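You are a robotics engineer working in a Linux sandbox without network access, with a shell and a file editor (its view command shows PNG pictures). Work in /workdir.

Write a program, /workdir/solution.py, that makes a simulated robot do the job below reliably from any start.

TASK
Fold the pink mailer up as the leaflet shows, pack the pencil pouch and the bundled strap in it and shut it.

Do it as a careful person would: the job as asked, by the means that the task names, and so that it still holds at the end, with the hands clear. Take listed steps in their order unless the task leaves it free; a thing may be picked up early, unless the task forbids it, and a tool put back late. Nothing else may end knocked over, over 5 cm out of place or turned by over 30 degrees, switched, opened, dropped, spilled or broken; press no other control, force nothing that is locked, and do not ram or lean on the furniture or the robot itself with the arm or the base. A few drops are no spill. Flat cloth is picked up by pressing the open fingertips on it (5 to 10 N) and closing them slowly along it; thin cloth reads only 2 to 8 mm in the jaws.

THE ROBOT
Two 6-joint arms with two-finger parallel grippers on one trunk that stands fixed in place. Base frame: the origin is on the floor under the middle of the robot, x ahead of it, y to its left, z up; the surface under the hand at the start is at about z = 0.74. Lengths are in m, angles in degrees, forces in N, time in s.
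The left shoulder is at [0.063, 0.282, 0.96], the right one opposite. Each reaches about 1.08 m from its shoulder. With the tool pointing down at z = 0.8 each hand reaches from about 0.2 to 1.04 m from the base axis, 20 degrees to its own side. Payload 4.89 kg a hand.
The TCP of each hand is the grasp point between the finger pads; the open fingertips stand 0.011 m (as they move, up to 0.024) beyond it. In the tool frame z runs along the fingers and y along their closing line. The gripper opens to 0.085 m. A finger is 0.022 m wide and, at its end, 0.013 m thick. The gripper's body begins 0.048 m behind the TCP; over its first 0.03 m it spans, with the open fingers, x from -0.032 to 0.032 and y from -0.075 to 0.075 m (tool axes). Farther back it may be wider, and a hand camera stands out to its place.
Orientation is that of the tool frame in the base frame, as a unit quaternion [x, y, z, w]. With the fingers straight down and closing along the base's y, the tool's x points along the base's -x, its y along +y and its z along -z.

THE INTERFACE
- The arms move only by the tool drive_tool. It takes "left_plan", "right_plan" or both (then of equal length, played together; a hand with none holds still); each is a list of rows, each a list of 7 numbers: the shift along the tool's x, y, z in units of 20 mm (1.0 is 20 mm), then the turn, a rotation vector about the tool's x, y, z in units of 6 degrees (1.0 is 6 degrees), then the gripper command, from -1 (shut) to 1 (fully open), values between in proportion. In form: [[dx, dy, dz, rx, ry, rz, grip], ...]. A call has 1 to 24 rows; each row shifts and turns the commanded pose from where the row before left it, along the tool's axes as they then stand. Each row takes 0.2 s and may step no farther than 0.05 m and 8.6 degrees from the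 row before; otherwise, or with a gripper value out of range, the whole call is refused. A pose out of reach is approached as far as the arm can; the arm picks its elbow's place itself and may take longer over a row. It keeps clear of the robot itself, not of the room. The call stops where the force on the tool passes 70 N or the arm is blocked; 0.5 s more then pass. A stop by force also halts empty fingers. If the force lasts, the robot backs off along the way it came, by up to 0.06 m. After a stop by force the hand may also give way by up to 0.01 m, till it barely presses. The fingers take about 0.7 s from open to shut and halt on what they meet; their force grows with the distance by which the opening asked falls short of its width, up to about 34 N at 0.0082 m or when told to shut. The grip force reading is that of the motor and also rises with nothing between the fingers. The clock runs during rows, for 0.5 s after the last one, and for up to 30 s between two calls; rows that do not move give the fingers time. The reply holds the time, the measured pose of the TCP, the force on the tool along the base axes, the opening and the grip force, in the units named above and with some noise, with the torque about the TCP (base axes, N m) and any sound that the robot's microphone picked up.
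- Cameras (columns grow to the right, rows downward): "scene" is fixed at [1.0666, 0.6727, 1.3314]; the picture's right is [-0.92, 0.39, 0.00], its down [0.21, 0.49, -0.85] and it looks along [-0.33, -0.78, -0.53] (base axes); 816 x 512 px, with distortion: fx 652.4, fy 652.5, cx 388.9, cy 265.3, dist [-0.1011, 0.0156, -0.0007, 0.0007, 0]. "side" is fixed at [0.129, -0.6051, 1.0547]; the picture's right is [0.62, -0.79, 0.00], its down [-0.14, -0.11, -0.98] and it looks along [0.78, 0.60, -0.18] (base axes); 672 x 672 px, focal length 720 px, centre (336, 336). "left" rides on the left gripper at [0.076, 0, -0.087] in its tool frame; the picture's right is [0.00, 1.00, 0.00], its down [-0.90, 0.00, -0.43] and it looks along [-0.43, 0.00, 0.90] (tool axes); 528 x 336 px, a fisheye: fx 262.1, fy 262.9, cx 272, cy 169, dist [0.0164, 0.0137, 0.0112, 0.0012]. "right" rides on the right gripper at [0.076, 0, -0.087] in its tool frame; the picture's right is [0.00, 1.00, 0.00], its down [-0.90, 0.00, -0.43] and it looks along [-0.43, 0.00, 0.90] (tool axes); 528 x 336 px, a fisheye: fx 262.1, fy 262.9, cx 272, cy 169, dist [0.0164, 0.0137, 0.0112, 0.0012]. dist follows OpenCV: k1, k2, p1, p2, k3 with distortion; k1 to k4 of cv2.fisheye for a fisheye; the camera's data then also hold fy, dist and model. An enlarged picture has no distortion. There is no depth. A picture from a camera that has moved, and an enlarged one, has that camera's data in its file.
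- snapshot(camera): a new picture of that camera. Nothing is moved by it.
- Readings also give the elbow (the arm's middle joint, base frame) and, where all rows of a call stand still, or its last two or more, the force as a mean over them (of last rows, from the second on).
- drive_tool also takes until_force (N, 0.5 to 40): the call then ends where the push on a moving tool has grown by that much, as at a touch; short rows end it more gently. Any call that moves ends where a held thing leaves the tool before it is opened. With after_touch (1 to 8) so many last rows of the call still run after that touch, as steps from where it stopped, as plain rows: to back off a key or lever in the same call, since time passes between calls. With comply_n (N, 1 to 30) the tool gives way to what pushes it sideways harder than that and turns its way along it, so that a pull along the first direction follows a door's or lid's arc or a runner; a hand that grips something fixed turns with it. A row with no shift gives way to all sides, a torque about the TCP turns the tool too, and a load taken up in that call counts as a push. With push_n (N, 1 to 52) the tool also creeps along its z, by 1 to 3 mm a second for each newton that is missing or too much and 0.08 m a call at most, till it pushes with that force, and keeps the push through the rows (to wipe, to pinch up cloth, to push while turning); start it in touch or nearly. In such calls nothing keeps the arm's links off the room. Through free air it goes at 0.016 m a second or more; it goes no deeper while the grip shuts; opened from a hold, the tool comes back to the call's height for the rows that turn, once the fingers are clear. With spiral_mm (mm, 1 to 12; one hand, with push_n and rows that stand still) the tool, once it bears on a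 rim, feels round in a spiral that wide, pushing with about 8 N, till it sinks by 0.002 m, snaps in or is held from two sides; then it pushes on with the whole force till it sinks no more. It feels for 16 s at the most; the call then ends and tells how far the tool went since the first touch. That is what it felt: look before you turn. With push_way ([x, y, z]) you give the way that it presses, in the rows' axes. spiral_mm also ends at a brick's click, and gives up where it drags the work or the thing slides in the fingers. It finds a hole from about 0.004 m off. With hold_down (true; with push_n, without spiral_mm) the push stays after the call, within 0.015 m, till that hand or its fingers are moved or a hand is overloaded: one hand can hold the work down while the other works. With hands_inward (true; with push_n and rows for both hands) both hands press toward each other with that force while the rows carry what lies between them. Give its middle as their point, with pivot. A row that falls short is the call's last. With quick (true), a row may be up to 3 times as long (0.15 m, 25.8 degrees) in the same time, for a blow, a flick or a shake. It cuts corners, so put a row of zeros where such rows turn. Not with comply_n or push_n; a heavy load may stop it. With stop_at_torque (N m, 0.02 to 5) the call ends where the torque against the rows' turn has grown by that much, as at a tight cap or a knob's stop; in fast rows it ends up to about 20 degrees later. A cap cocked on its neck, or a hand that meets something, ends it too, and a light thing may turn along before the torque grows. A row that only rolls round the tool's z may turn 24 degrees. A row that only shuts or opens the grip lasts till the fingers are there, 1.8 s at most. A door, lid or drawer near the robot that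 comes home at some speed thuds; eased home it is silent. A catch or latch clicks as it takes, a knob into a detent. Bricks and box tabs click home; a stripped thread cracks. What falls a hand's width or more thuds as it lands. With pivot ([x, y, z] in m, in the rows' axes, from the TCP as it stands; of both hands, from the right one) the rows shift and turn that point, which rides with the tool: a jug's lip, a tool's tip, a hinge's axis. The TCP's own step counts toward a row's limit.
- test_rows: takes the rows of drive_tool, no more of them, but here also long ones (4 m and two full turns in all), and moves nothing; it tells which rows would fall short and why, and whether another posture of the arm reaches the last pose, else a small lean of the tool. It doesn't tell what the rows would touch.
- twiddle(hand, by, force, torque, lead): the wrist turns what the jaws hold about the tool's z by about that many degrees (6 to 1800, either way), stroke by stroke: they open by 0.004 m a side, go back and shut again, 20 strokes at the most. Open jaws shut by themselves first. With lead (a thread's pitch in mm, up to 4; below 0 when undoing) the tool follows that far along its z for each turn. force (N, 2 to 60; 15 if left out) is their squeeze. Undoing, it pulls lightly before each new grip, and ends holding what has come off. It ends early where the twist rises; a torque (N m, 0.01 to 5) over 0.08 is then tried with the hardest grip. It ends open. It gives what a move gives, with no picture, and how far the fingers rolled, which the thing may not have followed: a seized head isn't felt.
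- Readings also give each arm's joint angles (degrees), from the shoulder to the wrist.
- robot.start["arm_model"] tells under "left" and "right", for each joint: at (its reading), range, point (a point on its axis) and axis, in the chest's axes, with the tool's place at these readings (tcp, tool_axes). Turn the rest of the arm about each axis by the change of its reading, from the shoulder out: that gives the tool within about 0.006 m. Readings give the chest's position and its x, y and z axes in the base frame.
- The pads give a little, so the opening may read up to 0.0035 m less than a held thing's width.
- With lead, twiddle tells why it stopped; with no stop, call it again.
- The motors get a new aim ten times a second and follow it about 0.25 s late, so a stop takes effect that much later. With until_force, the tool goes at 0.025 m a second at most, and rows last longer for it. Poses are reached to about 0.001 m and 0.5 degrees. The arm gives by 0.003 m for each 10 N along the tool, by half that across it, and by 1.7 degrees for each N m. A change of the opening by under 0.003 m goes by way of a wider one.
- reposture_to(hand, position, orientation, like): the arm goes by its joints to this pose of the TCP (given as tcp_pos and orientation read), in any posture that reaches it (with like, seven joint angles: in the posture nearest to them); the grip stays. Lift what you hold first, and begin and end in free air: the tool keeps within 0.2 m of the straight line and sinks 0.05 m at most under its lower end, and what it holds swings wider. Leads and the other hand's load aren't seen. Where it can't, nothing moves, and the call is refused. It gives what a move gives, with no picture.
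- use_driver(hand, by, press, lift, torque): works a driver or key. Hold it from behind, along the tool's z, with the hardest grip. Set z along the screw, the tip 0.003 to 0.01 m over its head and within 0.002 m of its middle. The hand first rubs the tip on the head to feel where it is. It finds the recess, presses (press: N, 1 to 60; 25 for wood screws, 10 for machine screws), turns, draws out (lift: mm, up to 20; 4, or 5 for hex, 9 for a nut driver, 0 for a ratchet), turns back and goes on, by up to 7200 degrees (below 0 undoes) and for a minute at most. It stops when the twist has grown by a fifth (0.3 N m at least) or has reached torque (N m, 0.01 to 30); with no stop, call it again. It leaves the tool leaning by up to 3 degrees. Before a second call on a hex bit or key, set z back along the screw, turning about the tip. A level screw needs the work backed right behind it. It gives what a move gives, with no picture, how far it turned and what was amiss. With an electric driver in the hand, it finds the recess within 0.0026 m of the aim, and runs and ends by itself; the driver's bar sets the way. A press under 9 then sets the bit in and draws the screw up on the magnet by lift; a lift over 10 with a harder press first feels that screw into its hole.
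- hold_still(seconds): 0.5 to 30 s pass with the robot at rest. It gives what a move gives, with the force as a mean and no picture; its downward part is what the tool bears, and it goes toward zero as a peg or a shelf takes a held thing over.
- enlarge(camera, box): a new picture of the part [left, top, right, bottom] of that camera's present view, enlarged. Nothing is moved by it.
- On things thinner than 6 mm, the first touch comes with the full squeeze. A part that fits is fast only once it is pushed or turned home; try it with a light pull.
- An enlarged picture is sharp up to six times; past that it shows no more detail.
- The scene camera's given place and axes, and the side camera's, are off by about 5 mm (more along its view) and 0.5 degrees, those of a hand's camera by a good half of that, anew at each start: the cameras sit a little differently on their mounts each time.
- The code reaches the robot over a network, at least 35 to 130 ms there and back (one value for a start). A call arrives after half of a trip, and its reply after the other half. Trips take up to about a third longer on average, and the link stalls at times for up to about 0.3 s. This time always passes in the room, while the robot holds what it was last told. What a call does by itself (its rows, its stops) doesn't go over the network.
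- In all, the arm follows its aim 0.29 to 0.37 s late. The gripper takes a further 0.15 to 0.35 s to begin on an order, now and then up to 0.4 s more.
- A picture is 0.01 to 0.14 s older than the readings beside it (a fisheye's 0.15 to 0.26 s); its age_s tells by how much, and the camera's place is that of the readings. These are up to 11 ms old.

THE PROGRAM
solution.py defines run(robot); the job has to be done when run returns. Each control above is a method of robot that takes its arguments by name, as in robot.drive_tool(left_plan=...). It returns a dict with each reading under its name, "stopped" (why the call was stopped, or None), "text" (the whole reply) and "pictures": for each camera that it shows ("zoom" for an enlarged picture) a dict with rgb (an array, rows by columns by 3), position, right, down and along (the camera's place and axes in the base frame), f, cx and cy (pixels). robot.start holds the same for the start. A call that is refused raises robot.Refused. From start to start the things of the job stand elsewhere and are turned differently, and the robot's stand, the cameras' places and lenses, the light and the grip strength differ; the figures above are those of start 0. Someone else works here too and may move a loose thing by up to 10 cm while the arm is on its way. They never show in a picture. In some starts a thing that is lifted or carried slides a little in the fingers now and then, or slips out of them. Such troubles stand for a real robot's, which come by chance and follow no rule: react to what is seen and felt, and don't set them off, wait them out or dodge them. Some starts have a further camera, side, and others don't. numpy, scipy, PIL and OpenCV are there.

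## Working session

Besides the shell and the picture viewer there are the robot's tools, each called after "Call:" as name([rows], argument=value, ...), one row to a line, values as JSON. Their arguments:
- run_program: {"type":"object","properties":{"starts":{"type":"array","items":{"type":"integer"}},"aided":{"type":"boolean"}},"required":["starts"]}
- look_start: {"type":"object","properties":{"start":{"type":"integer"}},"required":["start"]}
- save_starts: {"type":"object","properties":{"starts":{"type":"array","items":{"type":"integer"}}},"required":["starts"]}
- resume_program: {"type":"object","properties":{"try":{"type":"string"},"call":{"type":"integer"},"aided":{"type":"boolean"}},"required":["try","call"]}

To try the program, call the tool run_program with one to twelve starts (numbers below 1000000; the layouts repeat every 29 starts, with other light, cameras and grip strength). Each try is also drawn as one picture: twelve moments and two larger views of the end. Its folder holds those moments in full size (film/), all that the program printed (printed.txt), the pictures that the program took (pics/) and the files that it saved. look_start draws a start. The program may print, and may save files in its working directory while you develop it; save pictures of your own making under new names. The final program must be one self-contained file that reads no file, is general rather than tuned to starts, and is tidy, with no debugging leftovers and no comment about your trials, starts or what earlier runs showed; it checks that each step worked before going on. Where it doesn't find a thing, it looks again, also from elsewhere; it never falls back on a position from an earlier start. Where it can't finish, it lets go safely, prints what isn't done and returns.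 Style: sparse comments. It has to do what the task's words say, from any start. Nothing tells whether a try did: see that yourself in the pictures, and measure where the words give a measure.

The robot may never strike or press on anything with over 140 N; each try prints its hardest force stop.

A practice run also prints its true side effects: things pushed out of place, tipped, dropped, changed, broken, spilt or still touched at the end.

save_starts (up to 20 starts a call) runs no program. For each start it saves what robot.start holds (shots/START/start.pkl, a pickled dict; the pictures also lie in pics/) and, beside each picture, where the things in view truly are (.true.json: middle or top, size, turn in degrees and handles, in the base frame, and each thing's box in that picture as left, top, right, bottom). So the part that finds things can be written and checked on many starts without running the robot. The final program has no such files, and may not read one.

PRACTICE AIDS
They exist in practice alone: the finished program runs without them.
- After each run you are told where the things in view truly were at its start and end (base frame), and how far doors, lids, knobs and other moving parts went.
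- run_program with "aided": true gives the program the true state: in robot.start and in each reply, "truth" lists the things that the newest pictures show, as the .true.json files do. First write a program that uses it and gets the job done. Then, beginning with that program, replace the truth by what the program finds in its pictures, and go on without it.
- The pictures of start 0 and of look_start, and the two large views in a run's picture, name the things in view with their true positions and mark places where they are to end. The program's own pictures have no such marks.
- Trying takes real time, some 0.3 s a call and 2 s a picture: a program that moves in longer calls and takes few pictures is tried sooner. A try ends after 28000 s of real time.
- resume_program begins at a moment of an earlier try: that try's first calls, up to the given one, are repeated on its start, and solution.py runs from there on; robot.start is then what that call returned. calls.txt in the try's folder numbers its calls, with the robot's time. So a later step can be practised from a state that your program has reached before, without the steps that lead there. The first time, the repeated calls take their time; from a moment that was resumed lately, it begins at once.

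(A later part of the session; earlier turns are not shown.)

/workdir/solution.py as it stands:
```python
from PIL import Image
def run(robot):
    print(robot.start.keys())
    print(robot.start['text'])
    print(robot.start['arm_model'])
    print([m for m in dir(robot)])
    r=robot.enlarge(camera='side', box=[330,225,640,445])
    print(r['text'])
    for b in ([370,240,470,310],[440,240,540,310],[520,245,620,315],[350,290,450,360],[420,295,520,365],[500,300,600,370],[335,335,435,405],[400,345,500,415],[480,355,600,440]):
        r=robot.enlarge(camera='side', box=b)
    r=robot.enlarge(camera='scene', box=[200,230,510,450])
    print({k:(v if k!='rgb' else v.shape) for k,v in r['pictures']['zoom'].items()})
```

View /workdir/tmp/sc0.png

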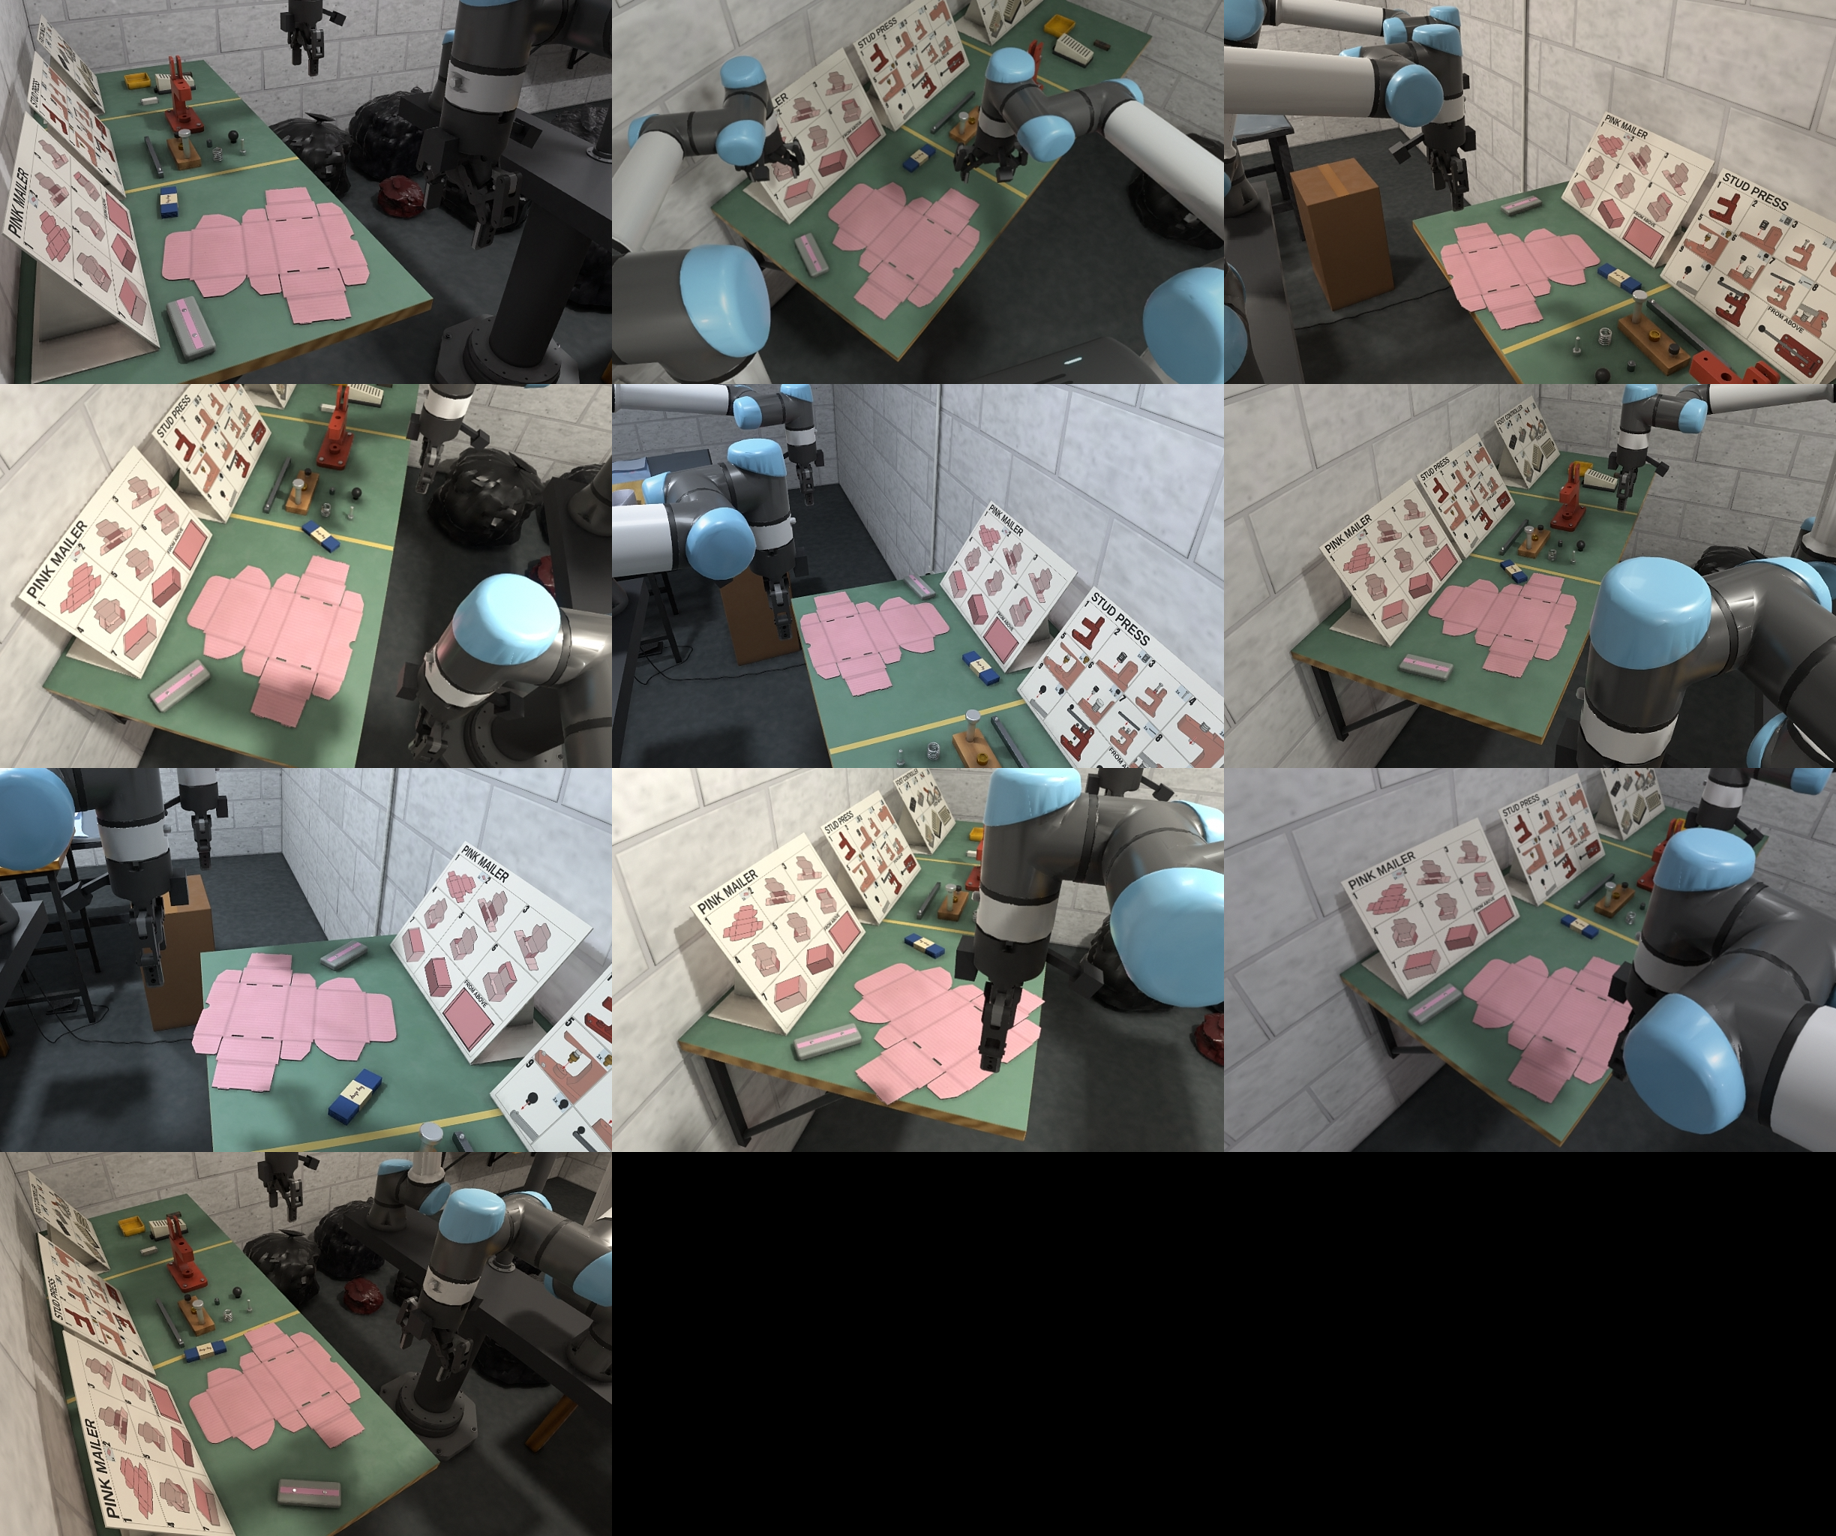

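View /workdir/tmp/sc1.png

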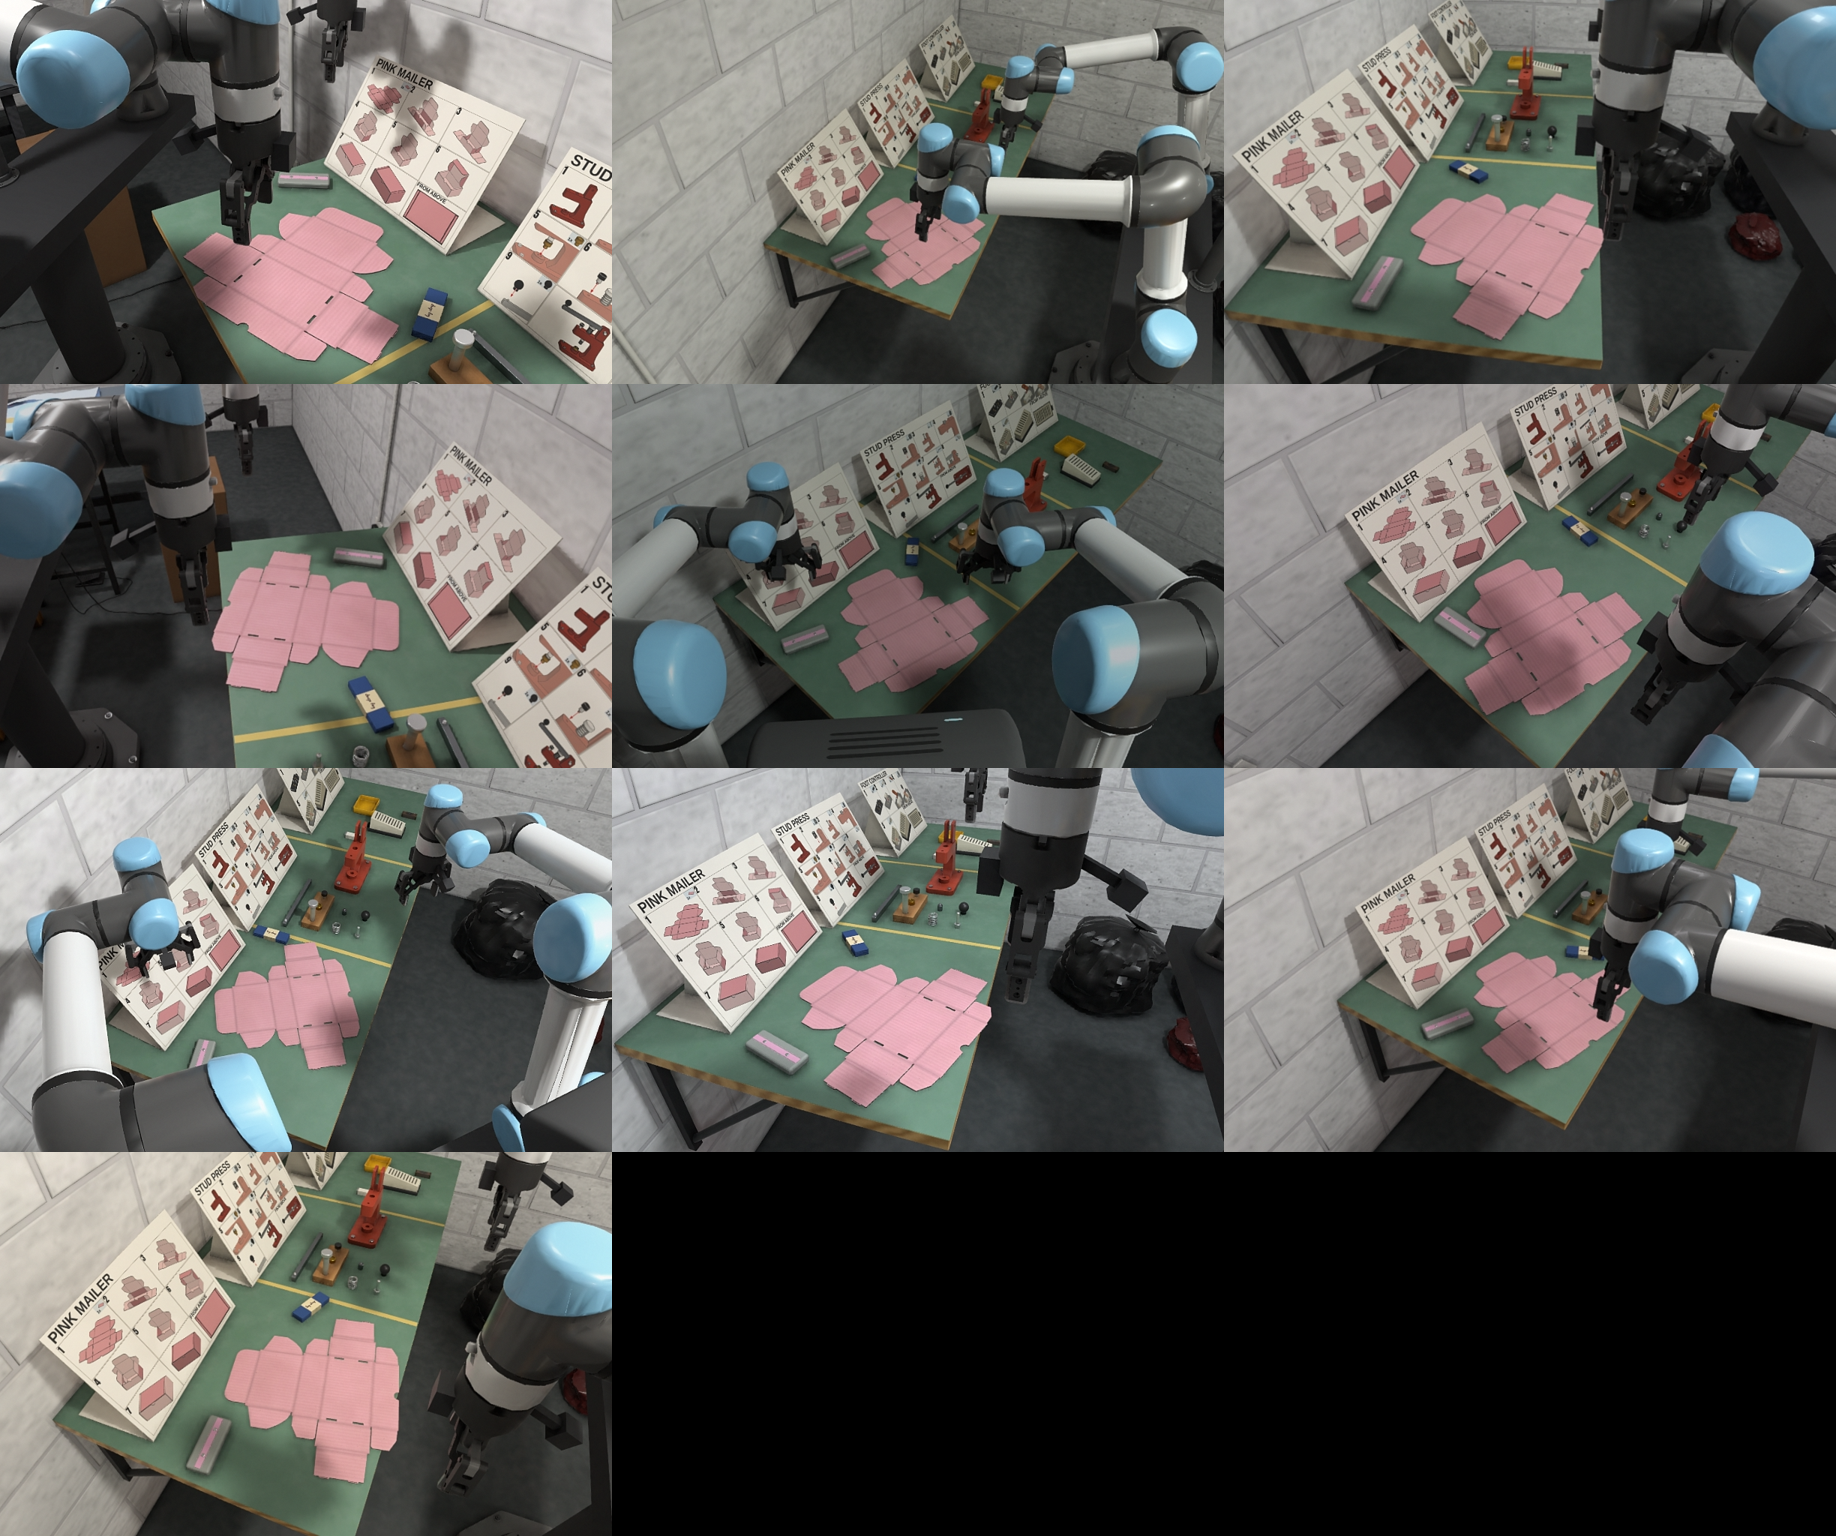

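```bash
cd /workdir; python3 - <<'E'
import importlib
for m in ('mujoco','matplotlib','numba','torch','sklearn','skimage','shapely','trimesh','pybullet'):
    try: importlib.import_module(m); print(m,'ok')
    except Exception as e: print(m,'no')
E
which gcc g++ cc clang; python3 --version; df -h /workdir
```

```text
mujoco ok
matplotlib no
numba no
torch no
sklearn no
skimage no
shapely no
trimesh no
pybullet no
Python 3.13.15
Filesystem      Size  Used Avail Use% Mounted on
/dev/vda        252G  1.5G   80G   2% /which: no gcc in (/usr/local/sbin:/usr/local/bin:/usr/sbin:/usr/bin:/sbin:/bin)
which: no g++ in (/usr/local/sbin:/usr/local/bin:/usr/sbin:/usr/bin:/sbin:/bin)
which: no cc in (/usr/local/sbin:/usr/local/bin:/usr/sbin:/usr/bin:/sbin:/bin)
which: no clang in (/usr/local/sbin:/usr/local/bin:/usr/sbin:/usr/bin:/sbin:/bin)
```

```bash
cd /workdir; python3 - <<'E'
import json,pickle,numpy as np,collections
acc=collections.defaultdict(list)
for s in range(20):
    T={}
    for c in ('scene','left','right','side'):
        for t in json.load(open(f'shots/{s}/pics/000_{c}.true.json'))['things']: T[t['name']]=t
    m=T['pink mailer']
    c=np.array(m['centre'])
    if 'pink mailer left inner wall' in T and 'pink mailer right inner wall' in T:
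        d=np.array(T['pink mailer right inner wall']['handles'][0])-np.array(T['pink mailer left inner wall']['handles'][0])
        a=np.arctan2(d[1],d[0])
    else: a=np.radians(m['yaw'])
    R=np.array([[np.cos(a),-np.sin(a),0],[np.sin(a),np.cos(a),0],[0,0,1]])
    for n,t in T.items():
        if 'pink' in n:
            for k in ('centre','pivot','top'):
                if k in t: acc[n,k].append(R.T@(np.array(t[k])-c))
            if 'handles' in t: acc[n,'h'].append(R.T@(np.array(t['handles'][0])-c))
for k,v in sorted(acc.items()): print(k,len(v),np.round(np.mean(v,0)*1000,1))
E
```

```text
('pink mailer', 'centre') 20 [0. 0. 0.]
('pink mailer back wall', 'centre') 3 [ 0.2 83.7  0. ]
('pink mailer back wall', 'pivot') 3 [ 0.5 53.9  0. ]
('pink mailer front wall', 'centre') 18 [  0.2 -83.3   0. ]
('pink mailer front wall', 'pivot') 18 [ -0.  -53.9   0. ]
('pink mailer inside', 'top') 20 [-0.1  4.1  2. ]
('pink mailer left back ear', 'centre') 9 [-111.1   82.1    0. ]
('pink mailer left back ear', 'h') 9 [-129.3   78.3    0. ]
('pink mailer left back ear', 'pivot') 9 [-87.3  84.3   0. ]
('pink mailer left front ear', 'centre') 18 [-110.9  -82.2    0. ]
('pink mailer left front ear', 'h') 18 [-129.4  -78.3    0. ]
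('pink mailer left front ear', 'pivot') 18 [-87.5 -84.3   0. ]
('pink mailer left inner wall', 'centre') 13 [-1.857e+02  1.000e-01  0.000e+00]
('pink mailer left inner wall', 'h') 13 [-206.9    0.     0. ]
('pink mailer left inner wall', 'pivot') 13 [-156.7    0.2    0. ]
('pink mailer left lid wing', 'centre') 5 [-101.2  165.9    0. ]
('pink mailer left lid wing', 'h') 5 [-121.6  177.1    0. ]
('pink mailer left lid wing', 'pivot') 5 [-79.3 163.9   0. ]
('pink mailer left outer wall', 'centre') 15 [-120.5   -0.3    0. ]
('pink mailer left outer wall', 'pivot') 15 [-90.8  -0.    0. ]
('pink mailer left wall top', 'centre') 14 [-1.532e+02 -1.000e-01  0.000e+00]
('pink mailer left wall top', 'pivot') 14 [-149.8   -0.     0. ]
('pink mailer lid', 'centre') 2 [1.000e-01 1.652e+02 0.000e+00]
('pink mailer lid', 'pivot') 2 [ -0.3 113.6   0. ]
('pink mailer right back ear', 'centre') 11 [111.2  82.2   0. ]
('pink mailer right back ear', 'h') 11 [129.4  78.6   0. ]
('pink mailer right back ear', 'pivot') 11 [87.4 84.3  0. ]
('pink mailer right front ear', 'centre') 18 [111.2 -82.    0. ]
('pink mailer right front ear', 'h') 18 [129.6 -78.2   0. ]
('pink mailer right front ear', 'pivot') 18 [ 87.5 -84.1   0. ]
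('pink mailer right inner wall', 'centre') 19 [1.857e+02 1.000e-01 0.000e+00]
('pink mailer right inner wall', 'h') 19 [2.068e+02 2.000e-01 0.000e+00]
('pink mailer right inner wall', 'pivot') 19 [156.6   0.3   0. ]
('pink mailer right outer wall', 'centre') 15 [1.205e+02 1.000e-01 0.000e+00]
('pink mailer right outer wall', 'pivot') 15 [90.9  0.1  0. ]
('pink mailer right wall top', 'centre') 19 [153.4   0.2   0. ]
('pink mailer right wall top', 'pivot') 19 [1.497e+02 1.000e-01 0.000e+00]
('pink mailer tuck flap', 'centre') 3 [1.000e-01 2.436e+02 0.000e+00]
('pink mailer tuck flap', 'h') 3 [2.000e-01 2.619e+02 0.000e+00]
('pink mailer tuck flap', 'pivot') 3 [  0.  217.6   0. ]
```

```bash
mkdir -p /workdir/dev; cd /workdir; cat > dev/lib0.py <<'E'
import numpy as np, time
from scipy.spatial.transform import Rotation as Rot, Slerp
np.set_printoptions(precision=4,suppress=True,linewidth=160)
def pose_of(r,h):
    return np.array(r[h+'_tcp_pos'],float), Rot.from_quat(r[h+'_orientation']).as_matrix()
def rows_to(p,R,p2,R2,g,step=0.045,dang=8.0,n=None):
    rv=Rot.from_matrix(R.T@R2).as_rotvec()
    if n is None: n=max(1,int(np.ceil(max(np.linalg.norm(p2-p)/step,np.degrees(np.linalg.norm(rv))/dang))))
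    out=[];Rc=R
    for i in range(n):
        d=Rc.T@(p2-p)/n
        out.append(list(map(float,[*(d/0.02),*(np.degrees(rv/n)/6),g])))
        Rc=Rc@Rot.from_rotvec(rv/n).as_matrix()
    return out
E
cat dev/lib0.py > solution.py; cat >> solution.py <<'E'
def run(robot):
    r=robot.start
    for b in ([240,230,376,315],[360,230,496,315],[240,300,376,385],[360,300,496,385],[300,370,436,455],[380,160,516,245]):
        pass
    t=time.time()
    p,R=pose_of(r,'right')
    r=robot.drive_tool(right_plan=rows_to(p,R,p+[0,-0.05,0],R,-1))
    print(time.time()-t,r['text'],list(r['pictures']),[t['name'] for t in r['truth']] if isinstance(r['truth'],list) else r['truth'])
    r=robot.hold_still(seconds=1)
    print(time.time()-t,r['text'],list(r['pictures']),len(r['truth']))
    for x in (230,350):
        for y in (215,295,375):
            robot.enlarge(camera='scene', box=[x,y,x+136,y+85])
    r=robot.enlarge(camera='scene', box=[230,215,500,460])
    print(r['text'],r.keys())
    r=robot.snapshot(camera='side')
    print(r['text'],r.keys())
    r=robot.test_rows(right_plan=[[0,0,5,0,0,0,1],[-40,0,0,0,0,0,1]])
    print(r)
E
python3 -c "
from PIL import Image
Image.open('/workdir/shots/3/pics/000_scene.png').save('/workdir/tmp/a.png')"
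```

```text
(no output)
```

Call:
run_program(starts=[3], aided=true)

```text
start 3: the program ran to its end; ended at 4 s after 11 calls; force stops 0; side effects: none; picture: runs/003_start3/film.png
truly, at the start (base frame, m): pink mailer middle [0.749, 0.101, 0.741], turned -94.0 degrees; pencil pouch middle [0.968, 0.3, 0.749], turned -123.0 degrees; pink mailer inside top [0.753, 0.101, 0.743], turned -94.0 degrees; bundled strap middle [0.779, -0.179, 0.748], turned -32.0 degrees; pink mailer left front ear middle [0.674, 0.217, 0.741], turned to -0.0 degrees (shut 90.0, open 0.0); pivot pin middle [0.715, -0.27, 0.763], turned -90.0 degrees; pink mailer right inner wall middle [0.737, -0.084, 0.741], turned to 0.0 degrees (shut 90.0, open 0.0); pink mailer right front ear middle [0.66, -0.005, 0.741], turned to -0.0 degrees (shut 90.0, open 0.0); pink mailer right wall top middle [0.739, -0.052, 0.741], turned to 0.0 degrees (shut 90.0, open 0.0); pink mailer left inner wall middle [0.76, 0.286, 0.741], turned to 0.0 degrees (shut 90.0, open 0.0); ball grip middle [0.715, -0.355, 0.758], turned -90.0 degrees; pink mailer left wall top middle [0.758, 0.254, 0.741], turned to 0.0 degrees (shut 90.0, open 0.0); return spring middle [0.785, -0.27, 0.755], turned -90.0 degrees; pink mailer left outer wall middle [0.756, 0.221, 0.741], turned to -0.0 degrees (shut 90.0, open 0.0); pink mailer right outer wall middle [0.741, -0.019, 0.741], turned to -0.0 degrees (shut 90.0, open 0.0); pink mailer front wall middle [0.666, 0.106, 0.741], turned to 0.0 degrees (shut 90.0, open 0.0)
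truly, at the end (base frame, m): pink mailer middle [0.749, 0.101, 0.741], turned -94.0 degrees; pencil pouch middle [0.968, 0.3, 0.749], turned -123.0 degrees; pink mailer inside top [0.753, 0.101, 0.743], turned -94.0 degrees; bundled strap middle [0.779, -0.179, 0.748], turned -32.0 degrees; pivot pin middle [0.715, -0.27, 0.763], turned -90.0 degrees; pink mailer left front ear middle [0.674, 0.217, 0.741], turned to -0.0 degrees (shut 90.0, open 0.0); ball grip middle [0.715, -0.355, 0.758], turned -90.0 degrees; return spring middle [0.785, -0.27, 0.755], turned -90.0 degrees; pink mailer left inner wall middle [0.76, 0.286, 0.741], turned to 0.0 degrees (shut 90.0, open 0.0); pink mailer right inner wall middle [0.737, -0.084, 0.741], turned to 0.0 degrees (shut 90.0, open 0.0); pink mailer left wall top middle [0.758, 0.254, 0.741], turned to 0.0 degrees (shut 90.0, open 0.0); pink mailer left outer wall middle [0.756, 0.221, 0.741], turned to -0.0 degrees (shut 90.0, open 0.0); pink mailer front wall middle [0.666, 0.106, 0.741], turned to 0.0 degrees (shut 90.0, open 0.0); pink mailer right front ear middle [0.66, -0.005, 0.741], turned to -0.0 degrees (shut 90.0, open 0.0); pink mailer right wall top middle [0.739, -0.052, 0.741], turned to 0.0 degrees (shut 90.0, open 0.0); press ram middle [0.865, -0.27, 0.791], turned -90.0 degrees
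truly, parts that move: pink mailer left front ear turns from 90 (shut) to 0 (open) degrees: -0 at the start, -0 to -0 on the way, -0 at the end; pink mailer right inner wall turns from 90 (shut) to 0 (open) degrees: 0 at the start, 0 to 0 on the way, 0 at the end; pink mailer right front ear turns from 90 (shut) to 0 (open) degrees: -0 at the start, -0 to -0 on the way, -0 at the end; pink mailer right wall top turns from 90 (shut) to 0 (open) degrees: 0 at the start, 0 to 0 on the way, 0 at the end; pink mailer left inner wall turns from 90 (shut) to 0 (open) degrees: 0 at the start, 0 to 0 on the way, 0 at the end; pink mailer left wall top turns from 90 (shut) to 0 (open) degrees: 0 at the start, 0 to 0 on the way, 0 at the end; pink mailer left outer wall turns from 90 (shut) to 0 (open) degrees: -0 at the start, -0 to -0 on the way, -0 at the end; pink mailer right outer wall turns from 90 (shut) to 0 (open) degrees: -0 at the start, -0 to -0 on the way, -0 at the end
_z': [0.74, 0.758]}, {'name': 'pink mailer inside', 'top': [0.753, 0.101, 0.743], 'size': [0.137, 0.081], 'yaw': -94.0}, {'name': 'bundled strap', 'centre': [0.779, -0.179, 0.748], 'size': [0.11, 0.036, 0.016], 'yaw': -32.0, 'tilt': 0, 'foot_top_z': [0.74, 0.756]}, {'name': 'pivot pin', 'centre': [0.715, -0.27, 0.763], 'size': [0.016, 0.016, 0.046], 'yaw': -90.0, 'tilt': 0, 'foot_top_z': [0.74, 0.786]}, {'name': 'pink mailer left front ear', 'centre': [0.674, 0.217, 0.741], 'handles': [[0.679, 0.235, 0.741]], 'moves': 'turns', 'axis': [1.0, -0.06, 0.0], 'pivot': [0.67, 0.194, 0.741], 'now': -0.0, 'shut_open': [90.0, 0.0]}, {'name': 'ball grip', 'centre': [0.715, -0.355, 0.758], 'size': [0.03, 0.03, 0.036], 'yaw': -90.0, 'tilt': 0, 'foot_top_z': [0.74, 0.776]}, {'name': 'return spring', 'centre': [0.785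, -0.27, 0.755], 'size': [0.025, 0.024, 0.03], 'yaw': -90.0, 'tilt': 0, 'foot_top_z': [0.74, 0.77]}, {'name': 'pink mailer left inner wall', 'centre': [0.76, 0.286, 0.741], 'handles': [[0.762, 0.308, 0.741]], 'moves': 'turns', 'axis': [1.0, -0.06, 0.0], 'pivot': [0.759, 0.257, 0.741], 'now': 0.0, 'shut_open': [90.0, 0.0]}, {'name': 'pink mailer right inner wall', 'centre': [0.737, -0.084, 0.741], 'handles': [[0.736, -0.105, 0.741]], 'moves': 'turns', 'axis': [-1.0, 0.06, 0.0], 'pivot': [0.739, -0.055, 0.741], 'now': 0.0, 'shut_open': [90.0, 0.0]}, {'name': 'pink mailer left wall top', 'centre': [0.758, 0.254, 0.741], 'moves': 'turns', 'axis': [1.0, -0.06, 0.0], 'pivot': [0.758, 0.251, 0.741], 'now': 0.0, 'shut_open': [90.0, 0.0]}, {'name': 'pink mailer left outer wall', 'centre': [0.756, 0.221, 0.741], 'moves': 'turns', 'axis': [1.0, -0.06, 0.0], 'pivot': [0.754, 0.192, 0.741], 'now': -0.0, 'shut_open': [90.0, 0.0]}, {'name': 'pink mailer front wall', 'centre': [0.666, 0.106, 0.741], 'moves': 'turns', 'axis': [0.06, 1.0, 0.0], 'pivot': [0.695, 0.105, 0.741], 'now': 0.0, 'shut_open': [90.0, 0.0]}, {'name': 'pink mailer right front ear', 'centre': [0.66, -0.005, 0.741], 'handles': [[0.662, -0.023, 0.741]], 'moves': 'turns', 'axis': [-1.0, 0.06, 0.0], 'pivot': [0.659, 0.019, 0.741], 'now': -0.0, 'shut_open': [90.0, 0.0]}, {'name': 'pink mailer right wall top', 'centre': [0.739, -0.052, 0.741], 'moves': 'turns', 'axis': [-1.0, 0.06, 0.0], 'pivot': [0.739, -0.048, 0.741], 'now': 0.0, 'shut_open': [90.0, 0.0]}, {'name': 'press ram', 'centre': [0.865, -0.27, 0.791], 'size': [0.03, 0.03, 0.09], 'yaw': -90.0, 'tilt': 0, 'foot_top_z': [0.746, 0.836]}], 'pictures': {}}
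```

```bash
cd /workdir; cut -c1-400 runs/003_start3/printed.txt | head -120; ls runs/003_start3/pics; cat runs/003_start3/calls.txt
```

```text
0.754431962966919 time: 1.1
left_tcp_pos: [0.5315, 0.3206, 0.9956]
left_orientation: [0.0, 1.0, 0.0, 0.0]
left_wrist_force: [0.7, -1.6, -0.4]
left_torque: [0.06, 0.0, 0.0]
left_opening: 0.0854
left_grasp_force: 0.0
left_joint angles: [-4.2, 0.0, 0.0, 112.1, 112.1, 90.0, -4.3]
left_elbow: [0.0562, 0.4129, 1.3845]
right_tcp_pos: [0.5763, -0.2209, 1.0166]
right_orientation: [0.0, 1.0, 0.003, 0.001]
right_wrist_force: [-0.1, -0.1, 0.4]
right_torque: [-0.03, 0.0, -0.01]
right_opening: 0.0
right_grasp_force: 17.6
right_joint angles: [6.9, 8.6, 0.0, 99.5, 108.1, 89.7, 6.9]
right_elbow: [0.1223, -0.4044, 1.3786]
right joints allow a turn about the tool's z of: [160.0, -180.0]
chest position: [0.0001, 0.0001, 0.96]
chest axes: [[1.0, 0.0, 0.0], [0.0, 1.0, 0.0], [0.0, 0.0, 1.0]] [] ['pink mailer', 'pencil pouch', 'pink mailer inside', 'bundled strap', 'pivot pin', 'pink mailer left front ear', 'ball grip', 'return spring', 'pink mailer left inner wall', 'pink mailer left wall top', 'pink mailer right inner wall', 'pink mailer left outer wall', 'pink mailer front wall', 'pink mailer right front ear', 'pink mai
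1.6506998538970947 time: 2.8
left_tcp_pos: [0.5315, 0.3205, 0.9955]
left_orientation: [0.0, 1.0, 0.0, 0.0]
left_wrist_force: [0.4, -0.6, -0.2]
left_mean force: [0.1, -0.08, -0.03]
left_torque: [0.0, 0.02, 0.02]
left_opening: 0.0854
left_grasp_force: 0.1
left_joint angles: [-4.2, 0.0, 0.0, 112.1, 112.1, 90.0, -4.3]
left_elbow: [0.0562, 0.4129, 1.3845]
right_tcp_pos: [0.5763, -0.2207, 1.0165]
right_orientation: [0.0, 1.0, 0.002, 0.0]
right_wrist_force: [-0.3, -0.8, 0.4]
right_mean force: [-0.16, 0.02, -0.19]
right_torque: [0.01, -0.01, -0.04]
right_opening: 0.0
right_grasp_force: 18.8
right_joint angles: [7.0, 8.7, 0.0, 99.4, 108.1, 89.8, 7.0]
right_elbow: [0.1214, -0.4068, 1.3788]
chest position: [0.0001, 0.0001, 0.96]
chest axes: [[1.0, 0.0, 0.0], [0.0, 1.0, 0.0], [0.0, 0.0, 1.0]] [] 16
2.04 times; it has an f, cx and cy of its own dict_keys(['stopped', 'text', '2.04 times; it has an f, cx and cy of its own', 'truth', 'pictures'])
taken dict_keys(['stopped', 'text', 'taken', 'truth', 'pictures'])
{'stopped': None, 'text': 'right hand would fall short: row 2 (row 2: joint 3 at its end (1 is at the shoulder); short by 0.435 m and 0.0 degrees; no clear posture reaches the last pose from here)', 'right hand would fall short': 'row 2 (row 2: joint 3 at its end (1 is at the shoulder); short by 0.435 m and 0.0 degrees; no clear posture reaches the last pose from here)', 'truth': [{'name': 'pink m
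000_left.json
000_left.png
000_right.json
000_right.png
000_scene.json
000_scene.png
000_side.json
000_side.png
003_zoom.json
003_zoom.png
004_zoom.json
004_zoom.png
005_zoom.json
005_zoom.png
006_zoom.json
006_zoom.png
007_zoom.json
007_zoom.png
008_zoom.json
008_zoom.png
009_zoom.json
009_zoom.png
010_side.json
010_side.png
1 1.1 s drive_tool
2 2.8 s hold_still
3 2.9 s enlarge
4 3.0 s enlarge
5 3.1 s enlarge
6 3.2 s enlarge
7 3.3 s enlarge
8 3.5 s enlarge
9 3.6 s enlarge
10 3.7 s snapshot
11 3.8 s test_rows
```

View /workdir/runs/003_start3/film.png

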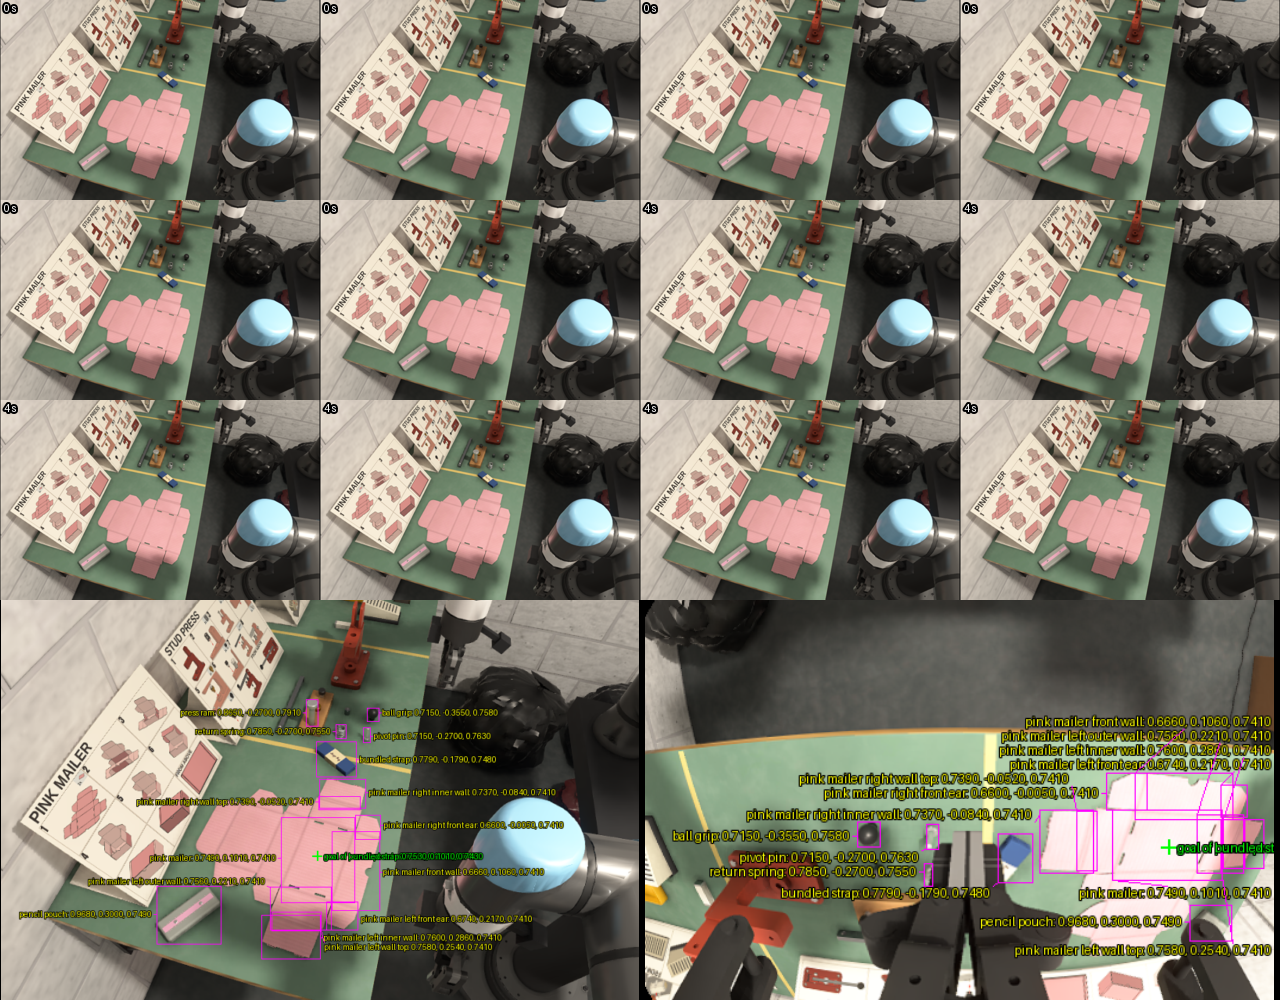

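```bash
cd /workdir; cat > dev/ortho.py <<'E'
import json,numpy as np,cv2
def cam(f):
    c=json.load(open(f+'.json')); c['rgb']=cv2.imread(f+'.png')[:,:,::-1].copy(); return c
def project(c,P):
    d=np.asarray(P,float)-c['position']
    x,y,z=d@np.array(c['right']),d@np.array(c['down']),d@np.array(c['along'])
    k=c.get('dist')
    if c.get('model')=='fisheye':
        r=np.hypot(x,y)+1e-12; t=np.arctan2(r,z); s=t*(1+k[0]*t**2+k[1]*t**4+k[2]*t**6+k[3]*t**8)/r; a,b=x*s,y*s
    else:
        a,b=x/z,y/z
        if k is not None:
            r2=a*a+b*b; s=1+k[0]*r2+k[1]*r2**2+k[4]*r2**3
            a,b=a*s+2*k[2]*a*b+k[3]*(r2+2*a*a),b*s+k[2]*(r2+2*b*b)+2*k[3]*a*b
    return np.stack([c['f']*a+c['cx'],c.get('fy',c['f'])*b+c['cy']],-1)
def ortho(c,o,yaw,xs,ys,z):
    X,Y=np.meshgrid(xs,ys); ca,sa=np.cos(yaw),np.sin(yaw)
    P=np.stack([o[0]+ca*X-sa*Y,o[1]+sa*X+ca*Y,0*X+z],-1)
    uv=project(c,P).astype(np.float32)
    return cv2.remap(c['rgb'],uv[...,0],uv[...,1],cv2.INTER_LINEAR)
E
python3 - <<'E'
import sys; sys.path.insert(0,'/workdir/dev')
from ortho import *
c=cam('/workdir/runs/002_start0/pics/011_zoom')
xs=np.arange(-240,240,1/3)/1000; ys=np.arange(290,-140,-1/3)/1000
im=ortho(c,[0.734,-0.047],np.radians(-104.3),xs,ys,0.743)
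for v in range(-240,290,20):
    u=int((v+240)*3); cv2.line(im,(u,0),(u,12),(255,255,0)); cv2.putText(im,str(v),(u-10,25),0,0.4,(255,255,0))
    w=int((290-v)*3); cv2.line(im,(0,w),(12,w),(255,255,0)); cv2.putText(im,str(v),(14,w+4),0,0.4,(255,255,0))
cv2.imwrite('/workdir/tmp/a.png',im[:,:,::-1])
E
```

```text
(no output)
```

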